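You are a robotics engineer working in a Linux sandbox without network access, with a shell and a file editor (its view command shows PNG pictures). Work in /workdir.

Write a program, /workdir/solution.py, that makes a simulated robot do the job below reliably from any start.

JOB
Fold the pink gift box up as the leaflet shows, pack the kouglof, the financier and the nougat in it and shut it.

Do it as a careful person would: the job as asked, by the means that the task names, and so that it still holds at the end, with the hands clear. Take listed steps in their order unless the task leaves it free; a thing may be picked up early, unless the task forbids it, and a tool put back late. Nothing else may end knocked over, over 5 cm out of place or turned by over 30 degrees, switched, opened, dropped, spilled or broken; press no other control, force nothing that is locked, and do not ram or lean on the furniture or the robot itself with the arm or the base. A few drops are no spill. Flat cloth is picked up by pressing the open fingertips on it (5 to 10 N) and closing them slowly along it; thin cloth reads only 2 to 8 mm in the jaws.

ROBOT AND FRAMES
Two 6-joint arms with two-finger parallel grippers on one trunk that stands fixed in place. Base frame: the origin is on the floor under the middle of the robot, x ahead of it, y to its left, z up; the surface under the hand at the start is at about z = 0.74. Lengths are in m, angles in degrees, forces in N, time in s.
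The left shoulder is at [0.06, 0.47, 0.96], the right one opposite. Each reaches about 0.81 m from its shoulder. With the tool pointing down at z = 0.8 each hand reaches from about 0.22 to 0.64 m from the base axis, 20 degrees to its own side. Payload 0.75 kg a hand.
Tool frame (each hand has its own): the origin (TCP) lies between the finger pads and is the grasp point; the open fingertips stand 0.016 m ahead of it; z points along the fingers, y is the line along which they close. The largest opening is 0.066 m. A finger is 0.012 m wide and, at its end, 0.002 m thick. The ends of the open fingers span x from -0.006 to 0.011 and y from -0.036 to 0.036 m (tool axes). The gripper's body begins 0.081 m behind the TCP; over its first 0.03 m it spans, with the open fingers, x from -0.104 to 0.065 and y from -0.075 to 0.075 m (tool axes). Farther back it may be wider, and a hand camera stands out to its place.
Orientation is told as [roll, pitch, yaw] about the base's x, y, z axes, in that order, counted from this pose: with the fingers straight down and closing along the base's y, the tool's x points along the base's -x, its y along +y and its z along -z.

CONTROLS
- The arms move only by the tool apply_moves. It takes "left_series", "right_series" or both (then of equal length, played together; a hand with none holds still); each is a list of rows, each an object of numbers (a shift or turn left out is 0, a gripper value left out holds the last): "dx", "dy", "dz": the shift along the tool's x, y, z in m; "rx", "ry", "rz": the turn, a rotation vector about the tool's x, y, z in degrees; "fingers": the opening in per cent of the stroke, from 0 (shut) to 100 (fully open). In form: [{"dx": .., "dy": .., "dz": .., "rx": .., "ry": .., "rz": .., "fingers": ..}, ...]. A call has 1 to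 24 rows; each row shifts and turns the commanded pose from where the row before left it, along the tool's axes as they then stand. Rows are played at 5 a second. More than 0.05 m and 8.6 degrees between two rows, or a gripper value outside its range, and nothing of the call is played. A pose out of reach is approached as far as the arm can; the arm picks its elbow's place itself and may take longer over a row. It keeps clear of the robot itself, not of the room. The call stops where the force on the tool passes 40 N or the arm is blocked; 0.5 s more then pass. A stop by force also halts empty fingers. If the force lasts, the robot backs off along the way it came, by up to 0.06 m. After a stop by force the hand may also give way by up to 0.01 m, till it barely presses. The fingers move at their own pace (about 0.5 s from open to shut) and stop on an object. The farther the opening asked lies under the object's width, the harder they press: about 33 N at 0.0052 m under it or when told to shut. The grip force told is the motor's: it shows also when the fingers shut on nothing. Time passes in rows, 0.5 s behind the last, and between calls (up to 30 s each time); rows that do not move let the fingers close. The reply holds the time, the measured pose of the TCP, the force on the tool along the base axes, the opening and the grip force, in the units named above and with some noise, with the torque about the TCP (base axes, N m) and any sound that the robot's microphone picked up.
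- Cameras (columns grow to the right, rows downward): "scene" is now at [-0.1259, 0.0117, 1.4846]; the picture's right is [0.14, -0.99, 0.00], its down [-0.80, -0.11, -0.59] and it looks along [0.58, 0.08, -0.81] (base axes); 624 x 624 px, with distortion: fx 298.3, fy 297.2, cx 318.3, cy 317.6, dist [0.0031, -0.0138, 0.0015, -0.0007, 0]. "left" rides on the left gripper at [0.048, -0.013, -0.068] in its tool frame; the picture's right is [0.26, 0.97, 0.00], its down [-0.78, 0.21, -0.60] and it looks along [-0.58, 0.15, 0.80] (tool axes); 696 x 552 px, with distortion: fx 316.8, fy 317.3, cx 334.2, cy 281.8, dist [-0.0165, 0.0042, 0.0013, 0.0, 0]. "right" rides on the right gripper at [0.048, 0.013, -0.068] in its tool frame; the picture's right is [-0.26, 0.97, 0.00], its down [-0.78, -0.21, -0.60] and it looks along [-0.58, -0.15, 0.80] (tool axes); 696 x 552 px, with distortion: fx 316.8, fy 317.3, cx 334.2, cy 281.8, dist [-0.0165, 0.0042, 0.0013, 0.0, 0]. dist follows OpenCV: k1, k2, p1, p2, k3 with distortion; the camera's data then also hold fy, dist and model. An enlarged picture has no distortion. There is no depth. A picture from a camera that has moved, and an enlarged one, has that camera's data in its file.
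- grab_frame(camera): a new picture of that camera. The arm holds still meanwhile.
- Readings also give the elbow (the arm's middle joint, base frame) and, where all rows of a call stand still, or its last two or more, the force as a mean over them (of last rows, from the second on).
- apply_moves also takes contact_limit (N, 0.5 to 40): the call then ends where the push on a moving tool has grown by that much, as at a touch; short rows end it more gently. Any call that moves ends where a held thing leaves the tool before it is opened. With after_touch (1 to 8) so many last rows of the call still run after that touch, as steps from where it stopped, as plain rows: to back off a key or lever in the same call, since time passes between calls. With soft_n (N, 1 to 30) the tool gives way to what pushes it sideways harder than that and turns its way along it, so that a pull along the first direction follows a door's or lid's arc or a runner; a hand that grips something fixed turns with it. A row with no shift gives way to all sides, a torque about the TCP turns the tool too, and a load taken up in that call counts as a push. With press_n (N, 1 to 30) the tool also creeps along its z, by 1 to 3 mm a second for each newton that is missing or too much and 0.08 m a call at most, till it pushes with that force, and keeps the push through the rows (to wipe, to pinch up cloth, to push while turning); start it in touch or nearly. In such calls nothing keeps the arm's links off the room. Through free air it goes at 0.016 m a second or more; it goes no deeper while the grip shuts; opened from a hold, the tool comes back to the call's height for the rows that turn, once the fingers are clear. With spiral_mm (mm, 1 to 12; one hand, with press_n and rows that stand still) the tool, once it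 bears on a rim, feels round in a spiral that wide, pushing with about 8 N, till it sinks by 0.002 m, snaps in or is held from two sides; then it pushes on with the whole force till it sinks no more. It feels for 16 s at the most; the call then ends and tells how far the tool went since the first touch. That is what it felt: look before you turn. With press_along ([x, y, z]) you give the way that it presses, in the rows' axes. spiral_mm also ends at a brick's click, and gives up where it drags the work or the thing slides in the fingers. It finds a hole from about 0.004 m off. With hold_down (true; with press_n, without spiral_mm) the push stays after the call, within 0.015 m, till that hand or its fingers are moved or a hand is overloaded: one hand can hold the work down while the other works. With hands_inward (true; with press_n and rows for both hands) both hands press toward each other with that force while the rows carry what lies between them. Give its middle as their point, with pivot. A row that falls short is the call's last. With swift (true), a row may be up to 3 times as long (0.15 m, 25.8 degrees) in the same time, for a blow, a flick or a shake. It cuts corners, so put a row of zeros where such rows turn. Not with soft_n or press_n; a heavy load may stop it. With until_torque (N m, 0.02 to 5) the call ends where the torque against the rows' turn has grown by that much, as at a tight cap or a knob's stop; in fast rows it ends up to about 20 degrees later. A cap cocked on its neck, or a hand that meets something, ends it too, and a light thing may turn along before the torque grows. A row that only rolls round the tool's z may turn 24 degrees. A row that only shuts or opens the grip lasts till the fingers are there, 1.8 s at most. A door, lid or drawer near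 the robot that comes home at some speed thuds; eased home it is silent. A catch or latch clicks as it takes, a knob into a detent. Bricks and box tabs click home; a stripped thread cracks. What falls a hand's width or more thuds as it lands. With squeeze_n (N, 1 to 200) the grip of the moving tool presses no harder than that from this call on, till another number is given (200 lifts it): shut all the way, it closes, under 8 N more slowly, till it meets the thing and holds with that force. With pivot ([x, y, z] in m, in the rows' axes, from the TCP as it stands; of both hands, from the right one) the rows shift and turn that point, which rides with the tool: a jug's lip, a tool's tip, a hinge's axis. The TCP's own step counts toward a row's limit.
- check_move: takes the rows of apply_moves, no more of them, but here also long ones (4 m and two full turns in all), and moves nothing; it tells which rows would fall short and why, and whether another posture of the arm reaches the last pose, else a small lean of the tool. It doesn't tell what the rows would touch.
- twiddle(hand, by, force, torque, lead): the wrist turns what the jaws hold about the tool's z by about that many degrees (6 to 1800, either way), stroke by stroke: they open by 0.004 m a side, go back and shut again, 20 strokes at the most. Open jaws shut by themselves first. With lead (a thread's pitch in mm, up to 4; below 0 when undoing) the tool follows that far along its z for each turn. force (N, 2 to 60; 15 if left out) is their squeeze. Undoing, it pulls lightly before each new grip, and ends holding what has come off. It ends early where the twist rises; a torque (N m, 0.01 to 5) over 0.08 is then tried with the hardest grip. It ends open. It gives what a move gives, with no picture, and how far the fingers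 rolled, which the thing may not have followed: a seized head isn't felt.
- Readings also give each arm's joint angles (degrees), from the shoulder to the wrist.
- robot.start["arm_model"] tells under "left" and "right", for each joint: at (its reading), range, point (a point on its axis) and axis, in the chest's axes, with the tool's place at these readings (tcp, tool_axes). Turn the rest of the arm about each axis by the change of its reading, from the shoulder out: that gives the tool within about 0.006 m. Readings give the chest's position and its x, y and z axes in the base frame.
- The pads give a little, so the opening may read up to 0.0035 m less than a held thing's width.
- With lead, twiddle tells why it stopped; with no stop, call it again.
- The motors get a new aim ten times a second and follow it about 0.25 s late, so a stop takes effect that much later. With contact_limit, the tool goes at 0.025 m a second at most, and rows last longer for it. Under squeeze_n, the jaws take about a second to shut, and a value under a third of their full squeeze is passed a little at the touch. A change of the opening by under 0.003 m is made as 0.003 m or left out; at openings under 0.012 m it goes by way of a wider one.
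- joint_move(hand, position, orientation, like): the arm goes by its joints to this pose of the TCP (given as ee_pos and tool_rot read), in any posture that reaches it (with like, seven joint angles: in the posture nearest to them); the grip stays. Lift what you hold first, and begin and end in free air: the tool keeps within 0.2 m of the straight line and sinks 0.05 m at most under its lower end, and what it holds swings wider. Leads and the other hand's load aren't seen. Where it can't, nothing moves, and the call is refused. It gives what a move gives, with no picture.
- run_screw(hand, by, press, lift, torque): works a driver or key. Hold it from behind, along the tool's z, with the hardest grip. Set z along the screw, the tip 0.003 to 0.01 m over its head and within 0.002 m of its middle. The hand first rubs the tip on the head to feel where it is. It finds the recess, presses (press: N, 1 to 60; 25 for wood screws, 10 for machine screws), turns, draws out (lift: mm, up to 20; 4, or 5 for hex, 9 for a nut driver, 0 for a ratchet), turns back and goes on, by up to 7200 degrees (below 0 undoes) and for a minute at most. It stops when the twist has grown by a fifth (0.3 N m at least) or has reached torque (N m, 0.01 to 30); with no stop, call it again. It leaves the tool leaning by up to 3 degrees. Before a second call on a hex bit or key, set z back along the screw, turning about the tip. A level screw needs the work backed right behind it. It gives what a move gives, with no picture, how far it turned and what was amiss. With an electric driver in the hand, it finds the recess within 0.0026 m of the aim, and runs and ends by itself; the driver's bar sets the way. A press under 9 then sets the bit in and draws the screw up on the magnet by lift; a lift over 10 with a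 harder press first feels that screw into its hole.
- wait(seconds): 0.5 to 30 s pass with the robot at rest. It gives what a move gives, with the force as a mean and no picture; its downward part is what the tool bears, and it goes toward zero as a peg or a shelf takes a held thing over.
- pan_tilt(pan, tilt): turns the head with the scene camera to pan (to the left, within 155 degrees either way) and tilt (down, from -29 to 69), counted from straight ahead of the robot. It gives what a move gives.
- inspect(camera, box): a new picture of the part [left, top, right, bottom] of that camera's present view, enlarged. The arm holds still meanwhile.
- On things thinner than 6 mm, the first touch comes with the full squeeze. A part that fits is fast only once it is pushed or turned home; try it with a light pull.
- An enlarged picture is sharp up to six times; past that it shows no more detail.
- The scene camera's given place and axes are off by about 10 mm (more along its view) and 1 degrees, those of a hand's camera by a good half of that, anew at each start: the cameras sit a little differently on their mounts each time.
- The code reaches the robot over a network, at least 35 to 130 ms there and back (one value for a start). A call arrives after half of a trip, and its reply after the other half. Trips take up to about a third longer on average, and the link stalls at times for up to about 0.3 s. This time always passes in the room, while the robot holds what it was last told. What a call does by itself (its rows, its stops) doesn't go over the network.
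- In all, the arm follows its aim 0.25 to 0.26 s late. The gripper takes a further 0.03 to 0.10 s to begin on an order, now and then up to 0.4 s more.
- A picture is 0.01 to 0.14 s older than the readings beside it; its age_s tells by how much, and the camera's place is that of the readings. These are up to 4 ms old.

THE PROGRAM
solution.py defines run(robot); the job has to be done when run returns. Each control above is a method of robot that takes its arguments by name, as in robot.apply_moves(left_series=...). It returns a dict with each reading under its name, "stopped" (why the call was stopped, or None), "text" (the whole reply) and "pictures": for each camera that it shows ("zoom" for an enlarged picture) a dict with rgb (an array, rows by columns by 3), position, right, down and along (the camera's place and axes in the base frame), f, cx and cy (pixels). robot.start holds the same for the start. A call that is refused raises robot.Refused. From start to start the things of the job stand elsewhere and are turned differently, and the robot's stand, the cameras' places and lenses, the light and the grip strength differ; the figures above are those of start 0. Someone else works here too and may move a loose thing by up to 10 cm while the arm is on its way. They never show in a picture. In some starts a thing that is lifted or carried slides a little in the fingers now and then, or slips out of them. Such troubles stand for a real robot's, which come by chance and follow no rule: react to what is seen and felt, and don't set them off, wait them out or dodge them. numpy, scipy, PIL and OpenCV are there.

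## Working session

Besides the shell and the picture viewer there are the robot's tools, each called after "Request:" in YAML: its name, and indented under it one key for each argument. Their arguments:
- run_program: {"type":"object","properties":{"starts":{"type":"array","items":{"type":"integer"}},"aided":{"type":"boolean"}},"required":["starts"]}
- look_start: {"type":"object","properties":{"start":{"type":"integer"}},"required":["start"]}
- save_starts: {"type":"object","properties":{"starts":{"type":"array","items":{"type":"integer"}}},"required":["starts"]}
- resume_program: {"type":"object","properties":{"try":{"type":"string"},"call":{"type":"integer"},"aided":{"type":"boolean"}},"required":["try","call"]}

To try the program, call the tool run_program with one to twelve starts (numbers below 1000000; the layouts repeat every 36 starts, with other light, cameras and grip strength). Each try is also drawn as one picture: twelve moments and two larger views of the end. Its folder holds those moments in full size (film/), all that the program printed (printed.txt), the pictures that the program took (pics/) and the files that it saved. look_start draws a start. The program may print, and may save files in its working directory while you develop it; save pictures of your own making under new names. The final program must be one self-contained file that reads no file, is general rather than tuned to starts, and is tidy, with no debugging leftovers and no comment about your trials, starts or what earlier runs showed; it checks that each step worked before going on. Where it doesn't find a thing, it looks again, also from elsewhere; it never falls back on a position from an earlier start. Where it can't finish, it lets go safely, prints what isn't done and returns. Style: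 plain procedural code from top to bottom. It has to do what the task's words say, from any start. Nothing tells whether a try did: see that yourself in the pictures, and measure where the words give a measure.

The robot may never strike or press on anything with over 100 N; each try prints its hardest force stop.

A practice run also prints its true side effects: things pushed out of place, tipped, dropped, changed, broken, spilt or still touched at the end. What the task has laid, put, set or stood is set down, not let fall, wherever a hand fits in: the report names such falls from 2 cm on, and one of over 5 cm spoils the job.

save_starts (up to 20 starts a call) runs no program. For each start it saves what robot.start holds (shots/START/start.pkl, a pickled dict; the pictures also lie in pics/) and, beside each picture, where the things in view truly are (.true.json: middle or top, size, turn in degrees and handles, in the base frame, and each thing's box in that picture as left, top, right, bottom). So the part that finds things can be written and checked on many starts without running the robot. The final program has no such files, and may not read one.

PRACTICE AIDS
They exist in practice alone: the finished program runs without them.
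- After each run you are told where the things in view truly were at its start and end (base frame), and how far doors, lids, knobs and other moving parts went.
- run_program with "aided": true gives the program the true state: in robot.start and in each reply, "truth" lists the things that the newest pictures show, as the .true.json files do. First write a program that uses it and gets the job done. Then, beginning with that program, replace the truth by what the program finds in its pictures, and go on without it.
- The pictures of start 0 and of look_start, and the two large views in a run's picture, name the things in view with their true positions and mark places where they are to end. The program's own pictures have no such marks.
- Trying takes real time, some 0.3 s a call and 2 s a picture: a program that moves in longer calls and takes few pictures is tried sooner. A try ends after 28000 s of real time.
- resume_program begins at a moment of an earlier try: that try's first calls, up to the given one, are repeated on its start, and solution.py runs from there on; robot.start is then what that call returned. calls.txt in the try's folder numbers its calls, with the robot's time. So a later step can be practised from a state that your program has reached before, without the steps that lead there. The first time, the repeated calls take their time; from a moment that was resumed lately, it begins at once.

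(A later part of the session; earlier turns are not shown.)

Request:
run_program:
  starts: [0,1,3,5,7,9,16,19]
  aided: true

```text
start 0: the program ran to its end; ended at 1459 s after 821 calls; force stops 1, the hardest at 45 N; side effects: none; picture: runs/089_start0/film.png
truly, at the start (base frame, m): pink gift box middle [0.347, 0.216, 0.741], turned -121.0 degrees; kouglof middle [0.437, -0.078, 0.755], turned 116.0 degrees; pink gift box inside top [0.35, 0.214, 0.743], turned -121.0 degrees; financier middle [0.365, -0.113, 0.753], turned 116.0 degrees; nougat middle [0.293, -0.147, 0.754], turned 116.0 degrees; pink gift box back wall middle [0.416, 0.174, 0.741], turned to -0.0 degrees (shut 90.0, open 0.0); pink gift box front wall middle [0.278, 0.257, 0.741], turned to 0.0 degrees (shut 90.0, open 0.0); pink gift box right outer wall middle [0.276, 0.098, 0.741], turned to -0.0 degrees (shut 90.0, open 0.0); pink gift box right back ear middle [0.349, 0.066, 0.741], turned to 0.0 degrees (shut 90.0, open 0.0); pink gift box lid middle [0.483, 0.133, 0.741], turned to -0.0 degrees (shut 90.0, open 0.0); gold cake dish middle [0.365, -0.113, 0.744], turned 116.0 degrees; pink gift box left outer wall middle [0.418, 0.333, 0.741], turned to -0.0 degrees (shut 90.0, open 0.0); pink gift box left back ear middle [0.48, 0.284, 0.741], turned to 0.0 degrees (shut 90.0, open 0.0); pink gift box right front ear middle [0.213, 0.148, 0.741], turned to -0.0 degrees (shut 90.0, open 0.0); pink gift box left front ear middle [0.345, 0.366, 0.741], turned to -0.0 degrees (shut 90.0, open 0.0); pink gift box right wall top middle [0.259, 0.07, 0.741], turned to -0.0 degrees (shut 90.0, open 0.0)
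truly, at the end (base frame, m): pink gift box middle [0.323, 0.119, 0.741], turned -85.0 degrees; pink gift box left wall top middle [0.314, 0.224, 0.8], turned to 89.1 degrees (shut 90.0, open 0.0); pink gift box left outer wall middle [0.314, 0.228, 0.771], turned to 89.5 degrees (shut 90.0, open 0.0); pink gift box left front ear middle [0.285, 0.222, 0.769], turned to 89.4 degrees (shut 90.0, open 0.0); pink gift box left inner wall middle [0.315, 0.22, 0.771], turned to 90.2 degrees (shut 90.0, open 0.0); pink gift box left lid wing middle [0.316, 0.212, 0.777], turned to 102.2 degrees (shut 90.0, open 0.0); pink gift box lid middle [0.323, 0.119, 0.797], turned to 91.4 degrees (shut 90.0, open 0.0); pink gift box front wall middle [0.271, 0.115, 0.77], turned to 89.1 degrees (shut 90.0, open 0.0); pink gift box tuck flap middle [0.274, 0.115, 0.769], turned to 88.2 degrees (shut 90.0, open 0.0); pink gift box back wall middle [0.374, 0.124, 0.771], turned to 91.3 degrees (shut 90.0, open 0.0); twine spool middle [0.365, -0.29, 0.757], turned 180.0 degrees; pink gift box right lid wing middle [0.332, 0.027, 0.777], turned to 102.3 degrees (shut 90.0, open 0.0); pink gift box right wall top middle [0.332, 0.015, 0.8], turned to 86.1 degrees (shut 90.0, open 0.0); pink gift box right inner wall middle [0.331, 0.018, 0.772], turned to 93.2 degrees (shut 90.0, open 0.0); pink gift box right front ear middle [0.302, 0.012, 0.769], turned to 89.4 degrees (shut 90.0, open 0.0); pink gift box right outer wall middle [0.332, 0.011, 0.771], turned to 89.5 degrees (shut 90.0, open 0.0)
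truly, parts that move: pink gift box back wall turns from 90 (shut) to 0 (open) degrees: -0 at the start, -0 to 151.2 on the way, 91.3 at the end; pink gift box front wall turns from 90 (shut) to 0 (open) degrees: 0 at the start, 0 to 137.8 on the way, 89.1 at the end; pink gift box right outer wall turns from 90 (shut) to 0 (open) degrees: -0 at the start, -0.1 to 90.4 on the way, 89.5 at the end; pink gift box right back ear turns from 90 (shut) to 0 (open) degrees: 0 at the start, -45.4 to 142.9 on the way, 89.5 at the end; pink gift box lid turns from 90 (shut) to 0 (open) degrees: -0 at the start, -51.1 to 91.4 on the way, 91.4 at the end; pink gift box left outer wall turns from 90 (shut) to 0 (open) degrees: -0 at the start, -0.1 to 90.5 on the way, 89.5 at the end; pink gift box left back ear turns from 90 (shut) to 0 (open) degrees: 0 at the start, -45.4 to 140.1 on the way, 89.5 at the end; pink gift box right front ear turns from 90 (shut) to 0 (open) degrees: -0 at the start, -4.4 to 153.5 on the way, 89.4 at the end
#340 While folding the right front ear: a move was stopped: stopped in row 5 (left hand): the force on the tool passed its limit at 45 N (the readings are from after the stop); the commanded pose is now the measured one.
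#647 While packing the cakes: a move was stopped: stopped in row 4 (right hand): the held thing left the tool; the commanded pose is now the measured one.
#821 END 1455.1 real 2123

start 1: the program ran to its end; ended at 1327 s after 727 calls; force stops 0; side effects: none; picture: runs/089_start1/film.png
truly, at the start (base frame, m): pink gift box middle [0.319, 0.148, 0.741], turned -77.0 degrees; kouglof middle [0.486, -0.208, 0.755], turned 110.0 degrees; pink gift box inside top [0.323, 0.148, 0.743], turned -77.0 degrees; financier middle [0.41, -0.235, 0.753], turned 110.0 degrees; nougat middle [0.335, -0.262, 0.754], turned 110.0 degrees; gold cake dish middle [0.41, -0.235, 0.744], turned 110.0 degrees; pink gift box right inner wall middle [0.364, -0.049, 0.741], turned to -0.0 degrees (shut 90.0, open 0.0); pink gift box right outer wall middle [0.35, 0.014, 0.741], turned to -0.0 degrees (shut 90.0, open 0.0); pink gift box right wall top middle [0.357, -0.018, 0.741], turned to -0.0 degrees (shut 90.0, open 0.0); pink gift box back wall middle [0.397, 0.166, 0.741], turned to -0.0 degrees (shut 90.0, open 0.0); pink gift box right back ear middle [0.425, 0.041, 0.741], turned to 0.0 degrees (shut 90.0, open 0.0); pink gift box front wall middle [0.241, 0.129, 0.741], turned to 0.0 degrees (shut 90.0, open 0.0); pink gift box right front ear middle [0.271, 0.006, 0.741], turned to -0.0 degrees (shut 90.0, open 0.0); pink gift box right lid wing middle [0.501, 0.069, 0.741], turned to 0.0 degrees (shut 90.0, open 0.0); pink gift box lid middle [0.474, 0.184, 0.741], turned to -0.0 degrees (shut 90.0, open 0.0); pink gift box left outer wall middle [0.288, 0.281, 0.741], turned to -0.0 degrees (shut 90.0, open 0.0)
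truly, at the end (base frame, m): pink gift box middle [0.319, 0.114, 0.741], turned -88.0 degrees; pink gift box left wall top middle [0.314, 0.219, 0.8], turned to 88.6 degrees (shut 90.0, open 0.0); pink gift box left outer wall middle [0.314, 0.223, 0.771], turned to 89.5 degrees (shut 90.0, open 0.0); pink gift box left front ear middle [0.285, 0.218, 0.769], turned to 89.4 degrees (shut 90.0, open 0.0); pink gift box left inner wall middle [0.314, 0.216, 0.771], turned to 90.6 degrees (shut 90.0, open 0.0); pink gift box left lid wing middle [0.316, 0.207, 0.777], turned to 102.2 degrees (shut 90.0, open 0.0); pink gift box lid middle [0.319, 0.114, 0.797], turned to 91.4 degrees (shut 90.0, open 0.0); pink gift box front wall middle [0.267, 0.112, 0.77], turned to 89.1 degrees (shut 90.0, open 0.0); pink gift box tuck flap middle [0.27, 0.112, 0.769], turned to 88.2 degrees (shut 90.0, open 0.0); pink gift box back wall middle [0.369, 0.116, 0.771], turned to 91.3 degrees (shut 90.0, open 0.0); twine spool middle [0.415, -0.44, 0.757], turned 180.0 degrees; slate platter middle [0.485, 0.52, 0.743], turned -90.0 degrees; pink gift box right lid wing middle [0.324, 0.022, 0.777], turned to 102.3 degrees (shut 90.0, open 0.0); pink gift box right wall top middle [0.323, 0.009, 0.799], turned to 94.7 degrees (shut 90.0, open 0.0); pink gift box right inner wall middle [0.323, 0.013, 0.771], turned to 84.5 degrees (shut 90.0, open 0.0); pink gift box right front ear middle [0.294, 0.008, 0.769], turned to 89.4 degrees (shut 90.0, open 0.0)
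truly, parts that move: pink gift box right inner wall turns from 90 (shut) to 0 (open) degrees: -0 at the start, -0 to 109 on the way, 84.5 at the end; pink gift box right outer wall turns from 90 (shut) to 0 (open) degrees: -0 at the start, -0.1 to 91.5 on the way, 89.6 at the end; pink gift box right wall top turns from 90 (shut) to 0 (open) degrees: -0 at the start, -0.2 to 95.1 on the way, 94.7 at the end; pink gift box back wall turns from 90 (shut) to 0 (open) degrees: -0 at the start, -0 to 147.4 on the way, 91.3 at the end; pink gift box right back ear turns from 90 (shut) to 0 (open) degrees: 0 at the start, -29.8 to 145 on the way, 89.5 at the end; pink gift box front wall turns from 90 (shut) to 0 (open) degrees: 0 at the start, 0 to 144.3 on the way, 89.1 at the end; pink gift box right front ear turns from 90 (shut) to 0 (open) degrees: -0 at the start, -17.8 to 155.9 on the way, 89.4 at the end; pink gift box right lid wing turns from 90 (shut) to 0 (open) degrees: 0 at the start, -12.8 to 172 on the way, 102.3 at the end
#727 END 1323.7 real 1940

start 3: the program ran to its end; ended at 1357 s after 770 calls; force stops 0; side effects: none; picture: runs/089_start3/film.png
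truly, at the start (base frame, m): pink gift box middle [0.305, 0.18, 0.741], turned -99.0 degrees; kouglof middle [0.383, -0.097, 0.755], turned -81.0 degrees; pink gift box inside top [0.309, 0.18, 0.743], turned -99.0 degrees; financier middle [0.462, -0.085, 0.753], turned -81.0 degrees; nougat middle [0.541, -0.073, 0.754], turned -81.0 degrees; pink gift box right inner wall middle [0.274, -0.019, 0.741], turned to 0.0 degrees (shut 90.0, open 0.0); pink gift box right wall top middle [0.279, 0.012, 0.741], turned to -0.0 degrees (shut 90.0, open 0.0); gold cake dish middle [0.462, -0.085, 0.744], turned -81.0 degrees; pink gift box right back ear middle [0.364, 0.042, 0.741], turned to 0.0 degrees (shut 90.0, open 0.0); pink gift box right outer wall middle [0.284, 0.044, 0.741], turned to -0.0 degrees (shut 90.0, open 0.0); pink gift box right lid wing middle [0.445, 0.04, 0.741], turned to 0.0 degrees (shut 90.0, open 0.0); pink gift box back wall middle [0.384, 0.168, 0.741], turned to -0.0 degrees (shut 90.0, open 0.0); pink gift box left back ear middle [0.402, 0.294, 0.741], turned to 0.0 degrees (shut 90.0, open 0.0); pink gift box lid middle [0.462, 0.156, 0.741], turned to -0.0 degrees (shut 90.0, open 0.0); pink gift box left outer wall middle [0.325, 0.316, 0.741], turned to -0.0 degrees (shut 90.0, open 0.0); pink gift box right front ear middle [0.207, 0.066, 0.741], turned to -0.0 degrees (shut 90.0, open 0.0)
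truly, at the end (base frame, m): pink gift box middle [0.319, 0.114, 0.741], turned -85.0 degrees; pink gift box left wall top middle [0.311, 0.219, 0.8], turned to 89.3 degrees (shut 90.0, open 0.0); pink gift box left outer wall middle [0.311, 0.222, 0.771], turned to 89.5 degrees (shut 90.0, open 0.0); pink gift box left front ear middle [0.281, 0.217, 0.769], turned to 89.4 degrees (shut 90.0, open 0.0); pink gift box left inner wall middle [0.311, 0.215, 0.771], turned to 90.0 degrees (shut 90.0, open 0.0); pink gift box left lid wing middle [0.313, 0.206, 0.777], turned to 102.3 degrees (shut 90.0, open 0.0); pink gift box lid middle [0.319, 0.114, 0.797], turned to 91.3 degrees (shut 90.0, open 0.0); pink gift box front wall middle [0.267, 0.11, 0.77], turned to 89.1 degrees (shut 90.0, open 0.0); pink gift box tuck flap middle [0.27, 0.11, 0.769], turned to 88.2 degrees (shut 90.0, open 0.0); pink gift box back wall middle [0.37, 0.118, 0.771], turned to 91.3 degrees (shut 90.0, open 0.0); twine spool middle [0.415, -0.34, 0.757], turned 180.0 degrees; pink gift box right lid wing middle [0.327, 0.022, 0.777], turned to 102.3 degrees (shut 90.0, open 0.0); pink gift box right wall top middle [0.328, 0.009, 0.799], turned to 94.7 degrees (shut 90.0, open 0.0); pink gift box right inner wall middle [0.327, 0.013, 0.771], turned to 84.6 degrees (shut 90.0, open 0.0); pink gift box right front ear middle [0.298, 0.007, 0.769], turned to 89.4 degrees (shut 90.0, open 0.0); pink gift box right outer wall middle [0.328, 0.006, 0.771], turned to 89.6 degrees (shut 90.0, open 0.0)
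truly, parts that move: pink gift box right inner wall turns from 90 (shut) to 0 (open) degrees: 0 at the start, -2.3 to 100.6 on the way, 84.6 at the end; pink gift box right wall top turns from 90 (shut) to 0 (open) degrees: -0 at the start, -0.6 to 99.2 on the way, 94.7 at the end; pink gift box right back ear turns from 90 (shut) to 0 (open) degrees: 0 at the start, -57.2 to 138.7 on the way, 89.5 at the end; pink gift box right outer wall turns from 90 (shut) to 0 (open) degrees: -0 at the start, -0.1 to 90.6 on the way, 89.6 at the end; pink gift box right lid wing turns from 90 (shut) to 0 (open) degrees: 0 at the start, -13.4 to 172 on the way, 102.3 at the end; pink gift box back wall turns from 90 (shut) to 0 (open) degrees: -0 at the start, -0 to 154.6 on the way, 91.3 at the end; pink gift box left back ear turns from 90 (shut) to 0 (open) degrees: 0 at the start, -57.2 to 141.6 on the way, 89.5 at the end; pink gift box lid turns from 90 (shut) to 0 (open) degrees: -0 at the start, -57.9 to 91.4 on the way, 91.3 at the end
#770 END 1354.5 real 1942

start 5: the program ran to its end; ended at 1321 s after 769 calls; force stops 0; side effects: none; picture: runs/089_start5/film.png
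truly, at the start (base frame, m): pink gift box middle [0.388, 0.157, 0.741], turned -80.0 degrees; kouglof middle [0.633, -0.145, 0.755], turned 98.0 degrees; pink gift box inside top [0.392, 0.157, 0.743], turned -80.0 degrees; financier middle [0.554, -0.155, 0.753], turned 98.0 degrees; nougat middle [0.475, -0.166, 0.754], turned 98.0 degrees; twine spool middle [0.465, -0.34, 0.757], turned 180.0 degrees; pink gift box right inner wall middle [0.422, -0.042, 0.741], turned to 0.0 degrees (shut 90.0, open 0.0); gold cake dish middle [0.554, -0.155, 0.744], turned 98.0 degrees; pink gift box right wall top middle [0.417, -0.011, 0.741], turned to -0.0 degrees (shut 90.0, open 0.0); pink gift box right front ear middle [0.332, 0.018, 0.741], turned to -0.0 degrees (shut 90.0, open 0.0); pink gift box front wall middle [0.309, 0.143, 0.741], turned to 0.0 degrees (shut 90.0, open 0.0); pink gift box right outer wall middle [0.412, 0.021, 0.741], turned to -0.0 degrees (shut 90.0, open 0.0); twine spool middle [0.585, -0.34, 0.757], turned 180.0 degrees; pink gift box left front ear middle [0.289, 0.269, 0.741], turned to -0.0 degrees (shut 90.0, open 0.0); pink gift box right back ear middle [0.488, 0.044, 0.741], turned to 0.0 degrees (shut 90.0, open 0.0); pink gift box left outer wall middle [0.365, 0.292, 0.741], turned to -0.0 degrees (shut 90.0, open 0.0)
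truly, at the end (base frame, m): pink gift box middle [0.33, 0.113, 0.741], turned -85.0 degrees; pink gift box left wall top middle [0.322, 0.218, 0.799], turned to 91.3 degrees (shut 90.0, open 0.0); pink gift box left outer wall middle [0.322, 0.222, 0.771], turned to 89.5 degrees (shut 90.0, open 0.0); pink gift box left front ear middle [0.292, 0.216, 0.769], turned to 89.4 degrees (shut 90.0, open 0.0); pink gift box left inner wall middle [0.322, 0.214, 0.771], turned to 88.0 degrees (shut 90.0, open 0.0); pink gift box left lid wing middle [0.324, 0.206, 0.777], turned to 102.3 degrees (shut 90.0, open 0.0); pink gift box lid middle [0.33, 0.113, 0.797], turned to 91.4 degrees (shut 90.0, open 0.0); pink gift box front wall middle [0.278, 0.109, 0.77], turned to 89.1 degrees (shut 90.0, open 0.0); pink gift box tuck flap middle [0.281, 0.109, 0.769], turned to 88.2 degrees (shut 90.0, open 0.0); pink gift box back wall middle [0.381, 0.117, 0.771], turned to 91.3 degrees (shut 90.0, open 0.0); twine spool middle [0.465, -0.34, 0.757], turned 180.0 degrees; pink gift box right lid wing middle [0.338, 0.021, 0.777], turned to 102.3 degrees (shut 90.0, open 0.0); pink gift box right wall top middle [0.338, 0.008, 0.8], turned to 86.8 degrees (shut 90.0, open 0.0); pink gift box right inner wall middle [0.338, 0.012, 0.772], turned to 92.5 degrees (shut 90.0, open 0.0); pink gift box right front ear middle [0.309, 0.006, 0.769], turned to 89.4 degrees (shut 90.0, open 0.0); pink gift box right outer wall middle [0.339, 0.005, 0.771], turned to 89.5 degrees (shut 90.0, open 0.0)
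truly, parts that move: pink gift box right inner wall turns from 90 (shut) to 0 (open) degrees: 0 at the start, 0 to 102 on the way, 92.5 at the end; pink gift box right wall top turns from 90 (shut) to 0 (open) degrees: -0 at the start, -0.5 to 93.2 on the way, 86.8 at the end; pink gift box right front ear turns from 90 (shut) to 0 (open) degrees: -0 at the start, -23.1 to 146.5 on the way, 89.4 at the end; pink gift box front wall turns from 90 (shut) to 0 (open) degrees: 0 at the start, 0 to 146.3 on the way, 89.1 at the end; pink gift box right outer wall turns from 90 (shut) to 0 (open) degrees: -0 at the start, -0.1 to 90.5 on the way, 89.5 at the end; pink gift box left front ear turns from 90 (shut) to 0 (open) degrees: -0 at the start, -23.1 to 149.2 on the way, 89.4 at the end; pink gift box right back ear turns from 90 (shut) to 0 (open) degrees: 0 at the start, -33.7 to 145.3 on the way, 89.5 at the end; pink gift box left outer wall turns from 90 (shut) to 0 (open) degrees: -0 at the start, -0.1 to 90.4 on the way, 89.5 at the end
#769 END 1318.2 real 1854

start 7: the program ran to its end; ended at 1598 s after 960 calls; force stops 0; side effects: none; picture: runs/089_start7/film.png
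truly, at the start (base frame, m): pink gift box middle [0.244, 0.147, 0.741], turned -112.0 degrees; kouglof middle [0.436, -0.186, 0.755], turned 107.0 degrees; pink gift box inside top [0.248, 0.145, 0.743], turned -112.0 degrees; financier middle [0.36, -0.209, 0.753], turned 107.0 degrees; nougat middle [0.283, -0.232, 0.754], turned 107.0 degrees; gold cake dish middle [0.36, -0.209, 0.744], turned 107.0 degrees; twine spool middle [0.435, -0.44, 0.757], turned 180.0 degrees; pink gift box back wall middle [0.319, 0.116, 0.741], turned to -0.0 degrees (shut 90.0, open 0.0); twine spool middle [0.315, -0.44, 0.757], turned 180.0 degrees; pink gift box lid middle [0.392, 0.087, 0.741], turned to -0.0 degrees (shut 90.0, open 0.0); pink gift box left back ear middle [0.365, 0.235, 0.741], turned to 0.0 degrees (shut 90.0, open 0.0); pink gift box left lid wing middle [0.437, 0.196, 0.741], turned to 0.0 degrees (shut 90.0, open 0.0); pink gift box right back ear middle [0.27, -0.001, 0.741], turned to 0.0 degrees (shut 90.0, open 0.0); pink gift box tuck flap middle [0.462, 0.059, 0.741], turned to -0.0 degrees (shut 90.0, open 0.0); pink gift box right lid wing middle [0.348, -0.023, 0.741], turned to 0.0 degrees (shut 90.0, open 0.0); pink gift box left outer wall middle [0.296, 0.274, 0.741], turned to -0.0 degrees (shut 90.0, open 0.0)
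truly, at the end (base frame, m): pink gift box middle [0.319, 0.101, 0.741], turned -80.0 degrees; pink gift box left wall top middle [0.301, 0.204, 0.8], turned to 88.6 degrees (shut 90.0, open 0.0); pink gift box left outer wall middle [0.301, 0.208, 0.771], turned to 89.5 degrees (shut 90.0, open 0.0); pink gift box left front ear middle [0.272, 0.199, 0.769], turned to 89.4 degrees (shut 90.0, open 0.0); pink gift box left inner wall middle [0.302, 0.201, 0.771], turned to 90.7 degrees (shut 90.0, open 0.0); pink gift box left lid wing middle [0.305, 0.192, 0.777], turned to 102.3 degrees (shut 90.0, open 0.0); pink gift box lid middle [0.32, 0.101, 0.797], turned to 91.5 degrees (shut 90.0, open 0.0); pink gift box front wall middle [0.268, 0.092, 0.77], turned to 89.2 degrees (shut 90.0, open 0.0); pink gift box tuck flap middle [0.271, 0.092, 0.769], turned to 88.1 degrees (shut 90.0, open 0.0); twine spool middle [0.315, -0.44, 0.757], turned 180.0 degrees; pink gift box back wall middle [0.37, 0.11, 0.771], turned to 91.2 degrees (shut 90.0, open 0.0); slate platter middle [0.384, 0.523, 0.743], turned -91.0 degrees; twine spool middle [0.435, -0.44, 0.757], turned 180.0 degrees; pink gift box right lid wing middle [0.336, 0.01, 0.777], turned to 102.4 degrees (shut 90.0, open 0.0); pink gift box right wall top middle [0.338, -0.003, 0.799], turned to 94.7 degrees (shut 90.0, open 0.0); pink gift box right inner wall middle [0.337, 0.001, 0.771], turned to 84.5 degrees (shut 90.0, open 0.0)
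truly, parts that move: pink gift box back wall turns from 90 (shut) to 0 (open) degrees: -0 at the start, -0 to 147 on the way, 91.2 at the end; pink gift box lid turns from 90 (shut) to 0 (open) degrees: -0 at the start, -46.5 to 91.5 on the way, 91.5 at the end; pink gift box left back ear turns from 90 (shut) to 0 (open) degrees: 0 at the start, -28.2 to 154.5 on the way, 89.5 at the end; pink gift box left lid wing turns from 90 (shut) to 0 (open) degrees: 0 at the start, -0.1 to 172 on the way, 102.3 at the end; pink gift box right back ear turns from 90 (shut) to 0 (open) degrees: 0 at the start, -28.2 to 144.9 on the way, 89.5 at the end; pink gift box tuck flap turns from 90 (shut) to 0 (open) degrees: -0 at the start, -0 to 116 on the way, 88.1 at the end; pink gift box right lid wing turns from 90 (shut) to 0 (open) degrees: 0 at the start, -13.5 to 172 on the way, 102.4 at the end; pink gift box left outer wall turns from 90 (shut) to 0 (open) degrees: -0 at the start, -0.1 to 90.5 on the way, 89.5 at the end
#89 While lifting the lid: the right arm does not reach [418. 130. 743.].
#290 While lifting the lid: tipping the flap up did not work.
#960 END 1594.7 real 2328

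start 9: the program ran to its end; ended at 1368 s after 775 calls; force stops 1, the hardest at 40 N; side effects: wj kouglof broken; picture: runs/089_start9/film.png
truly, at the start (base frame, m): pink gift box middle [0.247, 0.174, 0.741], turned -94.0 degrees; kouglof middle [0.383, -0.118, 0.755], turned -92.0 degrees; pink gift box inside top [0.251, 0.174, 0.743], turned -94.0 degrees; financier middle [0.463, -0.121, 0.753], turned -92.0 degrees; nougat middle [0.543, -0.124, 0.754], turned -92.0 degrees; pink gift box left lid wing middle [0.415, 0.28, 0.741], turned to 0.0 degrees (shut 90.0, open 0.0); pink gift box left back ear middle [0.335, 0.296, 0.741], turned to 0.0 degrees (shut 90.0, open 0.0); pink gift box lid middle [0.406, 0.163, 0.741], turned to -0.0 degrees (shut 90.0, open 0.0); pink gift box tuck flap middle [0.481, 0.157, 0.741], turned to -0.0 degrees (shut 90.0, open 0.0); pink gift box back wall middle [0.328, 0.168, 0.741], turned to -0.0 degrees (shut 90.0, open 0.0); pink gift box left outer wall middle [0.257, 0.311, 0.741], turned to -0.0 degrees (shut 90.0, open 0.0); pink gift box left wall top middle [0.26, 0.344, 0.741], turned to -0.0 degrees (shut 90.0, open 0.0); leaflet middle [0.712, 0.209, 0.873], turned -92.0 degrees; gold cake dish middle [0.463, -0.121, 0.744], turned -92.0 degrees; pink gift box left inner wall middle [0.262, 0.375, 0.741], turned to 0.0 degrees (shut 90.0, open 0.0); pink gift box right inner wall middle [0.232, -0.026, 0.741], turned to 0.0 degrees (shut 90.0, open 0.0)
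truly, at the end (base frame, m): pink gift box middle [0.314, 0.061, 0.741], turned -36.0 degrees; kouglof middle [0.382, -0.115, 0.753], turned -95.0 degrees; pink gift box inside top [0.317, 0.064, 0.743], turned -36.0 degrees; financier middle [0.278, 0.099, 0.752], turned 54.0 degrees; nougat middle [0.543, -0.124, 0.754], turned -92.0 degrees; twine spool middle [0.365, -0.34, 0.757], turned 180.0 degrees; pink gift box left lid wing middle [0.271, 0.158, 0.854], turned to 102.4 degrees (shut 90.0, open 0.0); pink gift box tuck flap middle [0.37, 0.137, 0.917], turned to 12.0 degrees (shut 90.0, open 0.0); twine spool middle [0.485, -0.34, 0.757], turned 180.0 degrees; slate platter middle [0.435, 0.62, 0.743], turned -90.0 degrees; pink gift box lid middle [0.356, 0.118, 0.846], turned to -22.7 degrees (shut 90.0, open 0.0); pink gift box left back ear middle [0.247, 0.147, 0.769], turned to 89.4 degrees (shut 90.0, open 0.0); pink gift box left wall top middle [0.23, 0.124, 0.8], turned to 88.7 degrees (shut 90.0, open 0.0); pink gift box left outer wall middle [0.227, 0.126, 0.771], turned to 89.5 degrees (shut 90.0, open 0.0); pink gift box left inner wall middle [0.233, 0.121, 0.771], turned to 90.6 degrees (shut 90.0, open 0.0); pink gift box left front ear middle [0.213, 0.1, 0.769], turned to 89.4 degrees (shut 90.0, open 0.0)
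truly, parts that move: pink gift box left lid wing turns from 90 (shut) to 0 (open) degrees: 0 at the start, -0.3 to 172 on the way, 102.4 at the end; pink gift box left back ear turns from 90 (shut) to 0 (open) degrees: 0 at the start, -40 to 139.4 on the way, 89.4 at the end; pink gift box lid turns from 90 (shut) to 0 (open) degrees: -0 at the start, -49.2 to 14 on the way, -22.7 at the end; pink gift box tuck flap turns from 90 (shut) to 0 (open) degrees: -0 at the start, -0 to 45.9 on the way, 12 at the end; pink gift box back wall turns from 90 (shut) to 0 (open) degrees: -0 at the start, -0 to 149.7 on the way, 90.1 at the end; pink gift box left outer wall turns from 90 (shut) to 0 (open) degrees: -0 at the start, -0.1 to 90.5 on the way, 89.5 at the end; pink gift box left wall top turns from 90 (shut) to 0 (open) degrees: -0 at the start, -0.4 to 99.2 on the way, 88.7 at the end; pink gift box left inner wall turns from 90 (shut) to 0 (open) degrees: 0 at the start, 0 to 108.5 on the way, 90.6 at the end
#762 While packing the cakes: a move was stopped: stopped in row 4 (right hand): the held thing left the tool; the commanded pose is now the measured one.
#771 NOT DONE stage 14 a move was stopped: stopped in row 1 (right hand): the force on the tool passed its limit at 40 N (the readings are from after the stop); the commanded pose is now the measured one

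start 16: the program ran to its end; ended at 1393 s after 829 calls; force stops 1, the hardest at 40 N; side effects: none; picture: runs/089_start16/film.png
truly, at the start (base frame, m): pink gift box middle [0.381, 0.31, 0.741], turned -92.0 degrees; kouglof middle [0.471, -0.126, 0.755], turned 70.0 degrees; pink gift box inside top [0.385, 0.31, 0.743], turned -92.0 degrees; financier middle [0.396, -0.099, 0.753], turned 70.0 degrees; nougat middle [0.321, -0.072, 0.754], turned 70.0 degrees; gold cake dish middle [0.396, -0.099, 0.744], turned 70.0 degrees; pink gift box right inner wall middle [0.375, 0.109, 0.741], turned to 0.0 degrees (shut 90.0, open 0.0); pink gift box right wall top middle [0.376, 0.14, 0.741], turned to -0.0 degrees (shut 90.0, open 0.0); pink gift box front wall middle [0.301, 0.312, 0.741], turned to 0.0 degrees (shut 90.0, open 0.0); pink gift box right outer wall middle [0.377, 0.173, 0.741], turned to -0.0 degrees (shut 90.0, open 0.0); pink gift box right front ear middle [0.298, 0.185, 0.741], turned to -0.0 degrees (shut 90.0, open 0.0); pink gift box left front ear middle [0.305, 0.44, 0.741], turned to -0.0 degrees (shut 90.0, open 0.0); pink gift box back wall middle [0.462, 0.308, 0.741], turned to -0.0 degrees (shut 90.0, open 0.0); pink gift box right back ear middle [0.456, 0.181, 0.741], turned to 0.0 degrees (shut 90.0, open 0.0); pink gift box left outer wall middle [0.385, 0.448, 0.741], turned to -0.0 degrees (shut 90.0, open 0.0); twine spool middle [0.415, -0.29, 0.757], turned 180.0 degrees
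truly, at the end (base frame, m): pink gift box middle [0.342, 0.128, 0.741], turned -88.0 degrees; pink gift box left wall top middle [0.339, 0.233, 0.8], turned to 89.8 degrees (shut 90.0, open 0.0); pink gift box left outer wall middle [0.339, 0.236, 0.771], turned to 89.5 degrees (shut 90.0, open 0.0); pink gift box left front ear middle [0.31, 0.232, 0.769], turned to 89.4 degrees (shut 90.0, open 0.0); pink gift box left inner wall middle [0.339, 0.229, 0.771], turned to 89.5 degrees (shut 90.0, open 0.0); pink gift box left lid wing middle [0.341, 0.22, 0.777], turned to 102.3 degrees (shut 90.0, open 0.0); pink gift box lid middle [0.343, 0.128, 0.797], turned to 91.5 degrees (shut 90.0, open 0.0); pink gift box front wall middle [0.29, 0.126, 0.77], turned to 89.3 degrees (shut 90.0, open 0.0); pink gift box tuck flap middle [0.293, 0.126, 0.769], turned to 88.1 degrees (shut 90.0, open 0.0); pink gift box back wall middle [0.393, 0.129, 0.771], turned to 91.2 degrees (shut 90.0, open 0.0); twine spool middle [0.415, -0.29, 0.757], turned 180.0 degrees; pink gift box right lid wing middle [0.346, 0.035, 0.777], turned to 102.4 degrees (shut 90.0, open 0.0); pink gift box right wall top middle [0.345, 0.022, 0.799], turned to 94.7 degrees (shut 90.0, open 0.0); pink gift box right inner wall middle [0.345, 0.026, 0.771], turned to 84.6 degrees (shut 90.0, open 0.0); pink gift box right front ear middle [0.316, 0.022, 0.769], turned to 89.4 degrees (shut 90.0, open 0.0); pink gift box right outer wall middle [0.345, 0.019, 0.771], turned to 89.6 degrees (shut 90.0, open 0.0)
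truly, parts that move: pink gift box right inner wall turns from 90 (shut) to 0 (open) degrees: 0 at the start, 0 to 102.5 on the way, 84.6 at the end; pink gift box right wall top turns from 90 (shut) to 0 (open) degrees: -0 at the start, -0.4 to 96.7 on the way, 94.7 at the end; pink gift box front wall turns from 90 (shut) to 0 (open) degrees: 0 at the start, 0 to 151.4 on the way, 89.3 at the end; pink gift box right outer wall turns from 90 (shut) to 0 (open) degrees: -0 at the start, -0.1 to 90.6 on the way, 89.6 at the end; pink gift box right front ear turns from 90 (shut) to 0 (open) degrees: -0 at the start, -40.2 to 157.2 on the way, 89.4 at the end; pink gift box left front ear turns from 90 (shut) to 0 (open) degrees: -0 at the start, -40.2 to 139.5 on the way, 89.4 at the end; pink gift box back wall turns from 90 (shut) to 0 (open) degrees: -0 at the start, -0 to 151.1 on the way, 91.2 at the end; pink gift box right back ear turns from 90 (shut) to 0 (open) degrees: 0 at the start, -45.3 to 141.3 on the way, 89.5 at the end
#204 While tipping the right inner wall up: a move was stopped: stopped in row 8 (left hand): the force on the tool passed its limit at 40 N (the readings are from after the stop); the commanded pose is now the measured one.
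#829 END 1393.1 real 2024

start 19: the program ran to its end; ended at 544 s after 323 calls; force stops 2, the hardest at 42 N; side effects: none; picture: runs/089_start19/film.png
truly, at the start (base frame, m): pink gift box middle [0.295, 0.251, 0.741], turned -100.0 degrees; kouglof middle [0.461, -0.163, 0.755], turned 53.0 degrees; pink gift box inside top [0.299, 0.25, 0.743], turned -100.0 degrees; financier middle [0.398, -0.114, 0.753], turned 53.0 degrees; nougat middle [0.334, -0.066, 0.754], turned 53.0 degrees; gold cake dish middle [0.398, -0.114, 0.744], turned 53.0 degrees; pink gift box right inner wall middle [0.258, 0.053, 0.741], turned to 0.0 degrees (shut 90.0, open 0.0); twine spool middle [0.315, -0.29, 0.757], turned 180.0 degrees; pink gift box right wall top middle [0.264, 0.084, 0.741], turned to -0.0 degrees (shut 90.0, open 0.0); twine spool middle [0.435, -0.29, 0.757], turned 180.0 degrees; pink gift box right back ear middle [0.35, 0.111, 0.741], turned to 0.0 degrees (shut 90.0, open 0.0); pink gift box left back ear middle [0.396, 0.362, 0.741], turned to 0.0 degrees (shut 90.0, open 0.0); pink gift box left lid wing middle [0.473, 0.338, 0.741], turned to 0.0 degrees (shut 90.0, open 0.0); pink gift box right lid wing middle [0.431, 0.106, 0.741], turned to 0.0 degrees (shut 90.0, open 0.0); pink gift box right outer wall middle [0.27, 0.115, 0.741], turned to -0.0 degrees (shut 90.0, open 0.0); pink gift box left outer wall middle [0.32, 0.386, 0.741], turned to -0.0 degrees (shut 90.0, open 0.0)
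truly, at the end (base frame, m): pink gift box middle [0.281, 0.236, 0.741], turned -62.0 degrees; kouglof middle [0.461, -0.163, 0.755], turned 53.0 degrees; pink gift box inside top [0.285, 0.238, 0.743], turned -62.0 degrees; financier middle [0.398, -0.114, 0.753], turned 53.0 degrees; nougat middle [0.334, -0.066, 0.754], turned 53.0 degrees; pink gift box left lid wing middle [0.298, 0.379, 0.843], turned to 0.1 degrees (shut 90.0, open 0.0); pink gift box tuck flap middle [0.381, 0.289, 0.911], turned to 12.4 degrees (shut 90.0, open 0.0); pink gift box lid middle [0.353, 0.274, 0.843], turned to -23.8 degrees (shut 90.0, open 0.0); pink gift box left back ear middle [0.276, 0.376, 0.768], turned to -18.7 degrees (shut 90.0, open 0.0); pink gift box left wall top middle [0.202, 0.386, 0.742], turned to -0.0 degrees (shut 90.0, open 0.0); pink gift box left inner wall middle [0.187, 0.414, 0.742], turned to -0.0 degrees (shut 90.0, open 0.0); pink gift box left outer wall middle [0.217, 0.358, 0.742], turned to 0.0 degrees (shut 90.0, open 0.0); twine spool middle [0.315, -0.29, 0.757], turned 180.0 degrees; pink gift box back wall middle [0.329, 0.261, 0.771], turned to 84.6 degrees (shut 90.0, open 0.0); pink gift box left front ear middle [0.152, 0.312, 0.742], turned to 0.0 degrees (shut 90.0, open 0.0); twine spool middle [0.435, -0.29, 0.757], turned 180.0 degrees
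truly, parts that move: pink gift box right inner wall turns from 90 (shut) to 0 (open) degrees: 0 at the start, 0 to 0 on the way, -0 at the end; pink gift box right wall top turns from 90 (shut) to 0 (open) degrees: -0 at the start, -0 to 0.4 on the way, 0.4 at the end; pink gift box right back ear turns from 90 (shut) to 0 (open) degrees: 0 at the start, -39.1 to 0.1 on the way, -18.7 at the end; pink gift box left back ear turns from 90 (shut) to 0 (open) degrees: 0 at the start, -39.1 to 0.1 on the way, -18.7 at the end; pink gift box left lid wing turns from 90 (shut) to 0 (open) degrees: 0 at the start, 0 to 0.1 on the way, 0.1 at the end; pink gift box right lid wing turns from 90 (shut) to 0 (open) degrees: 0 at the start, -13.6 to 0.1 on the way, -1.2 at the end; pink gift box right outer wall turns from 90 (shut) to 0 (open) degrees: -0 at the start, -0 to 0.1 on the way, 0 at the end; pink gift box left outer wall turns from 90 (shut) to 0 (open) degrees: -0 at the start, -0 to 0.1 on the way, 0 at the end
#219 While tipping the right inner wall up: a move was stopped: stopped in row 1 (left hand): the force on the tool passed its limit at 42 N (the readings are from after the stop); the commanded pose is now the measured one.
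#243 While tipping the right inner wall up: the left hand finds no hold.
#262 While tipping the right inner wall up: a move was stopped: stopped in row 4 (left hand): the force on the tool passed its limit at 41 N (the readings are from after the stop); the commanded pose is now the measured one.
#289 While tipping the right inner wall up: the left hand finds no hold.
#314 While tipping the right inner wall up: the left hand finds no hold.
#323 NOT DONE stage 3 tipping the right inner wall up did not work
```

```bash
cd /workdir; ls; wc -l src/*; ls runs | tail -20
```

```text
__pycache__
dev
pics
runs
shots
solution.py
src
start0
    319 src/a_base.py
    394 src/b_see.py
    132 src/bz_things.py
    116 src/c_cal.py
     36 src/chk.py
     59 src/cy_station.py
    112 src/cz_room.py
    178 src/d_ops.py
     16 src/data.py
     17 src/data2.py
    136 src/dbg.py
     57 src/dry.py
      3 src/dry20.sh
    375 src/e_fold.py
      3 src/ex.sh
    204 src/f_pack.py
    241 src/g_job.py
     22 src/lay.py
      9 src/mk.sh
      4 src/off.py
      0 src/old
     16 src/remark.py
     23 src/smap.py
      3 src/t.sh
      2 src/tr.sh
     11 src/v1.py
     13 src/vw.py
   2501 total
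081_start8
082_start8
083_start5
084_start13
084_start16
084_start3
084_start5
084_start8
085_start8
086_start8
087_start8
088_start8
089_start0
089_start1
089_start16
089_start19
089_start3
089_start5
089_start7
089_start9wc: src/old: Is a directory
```

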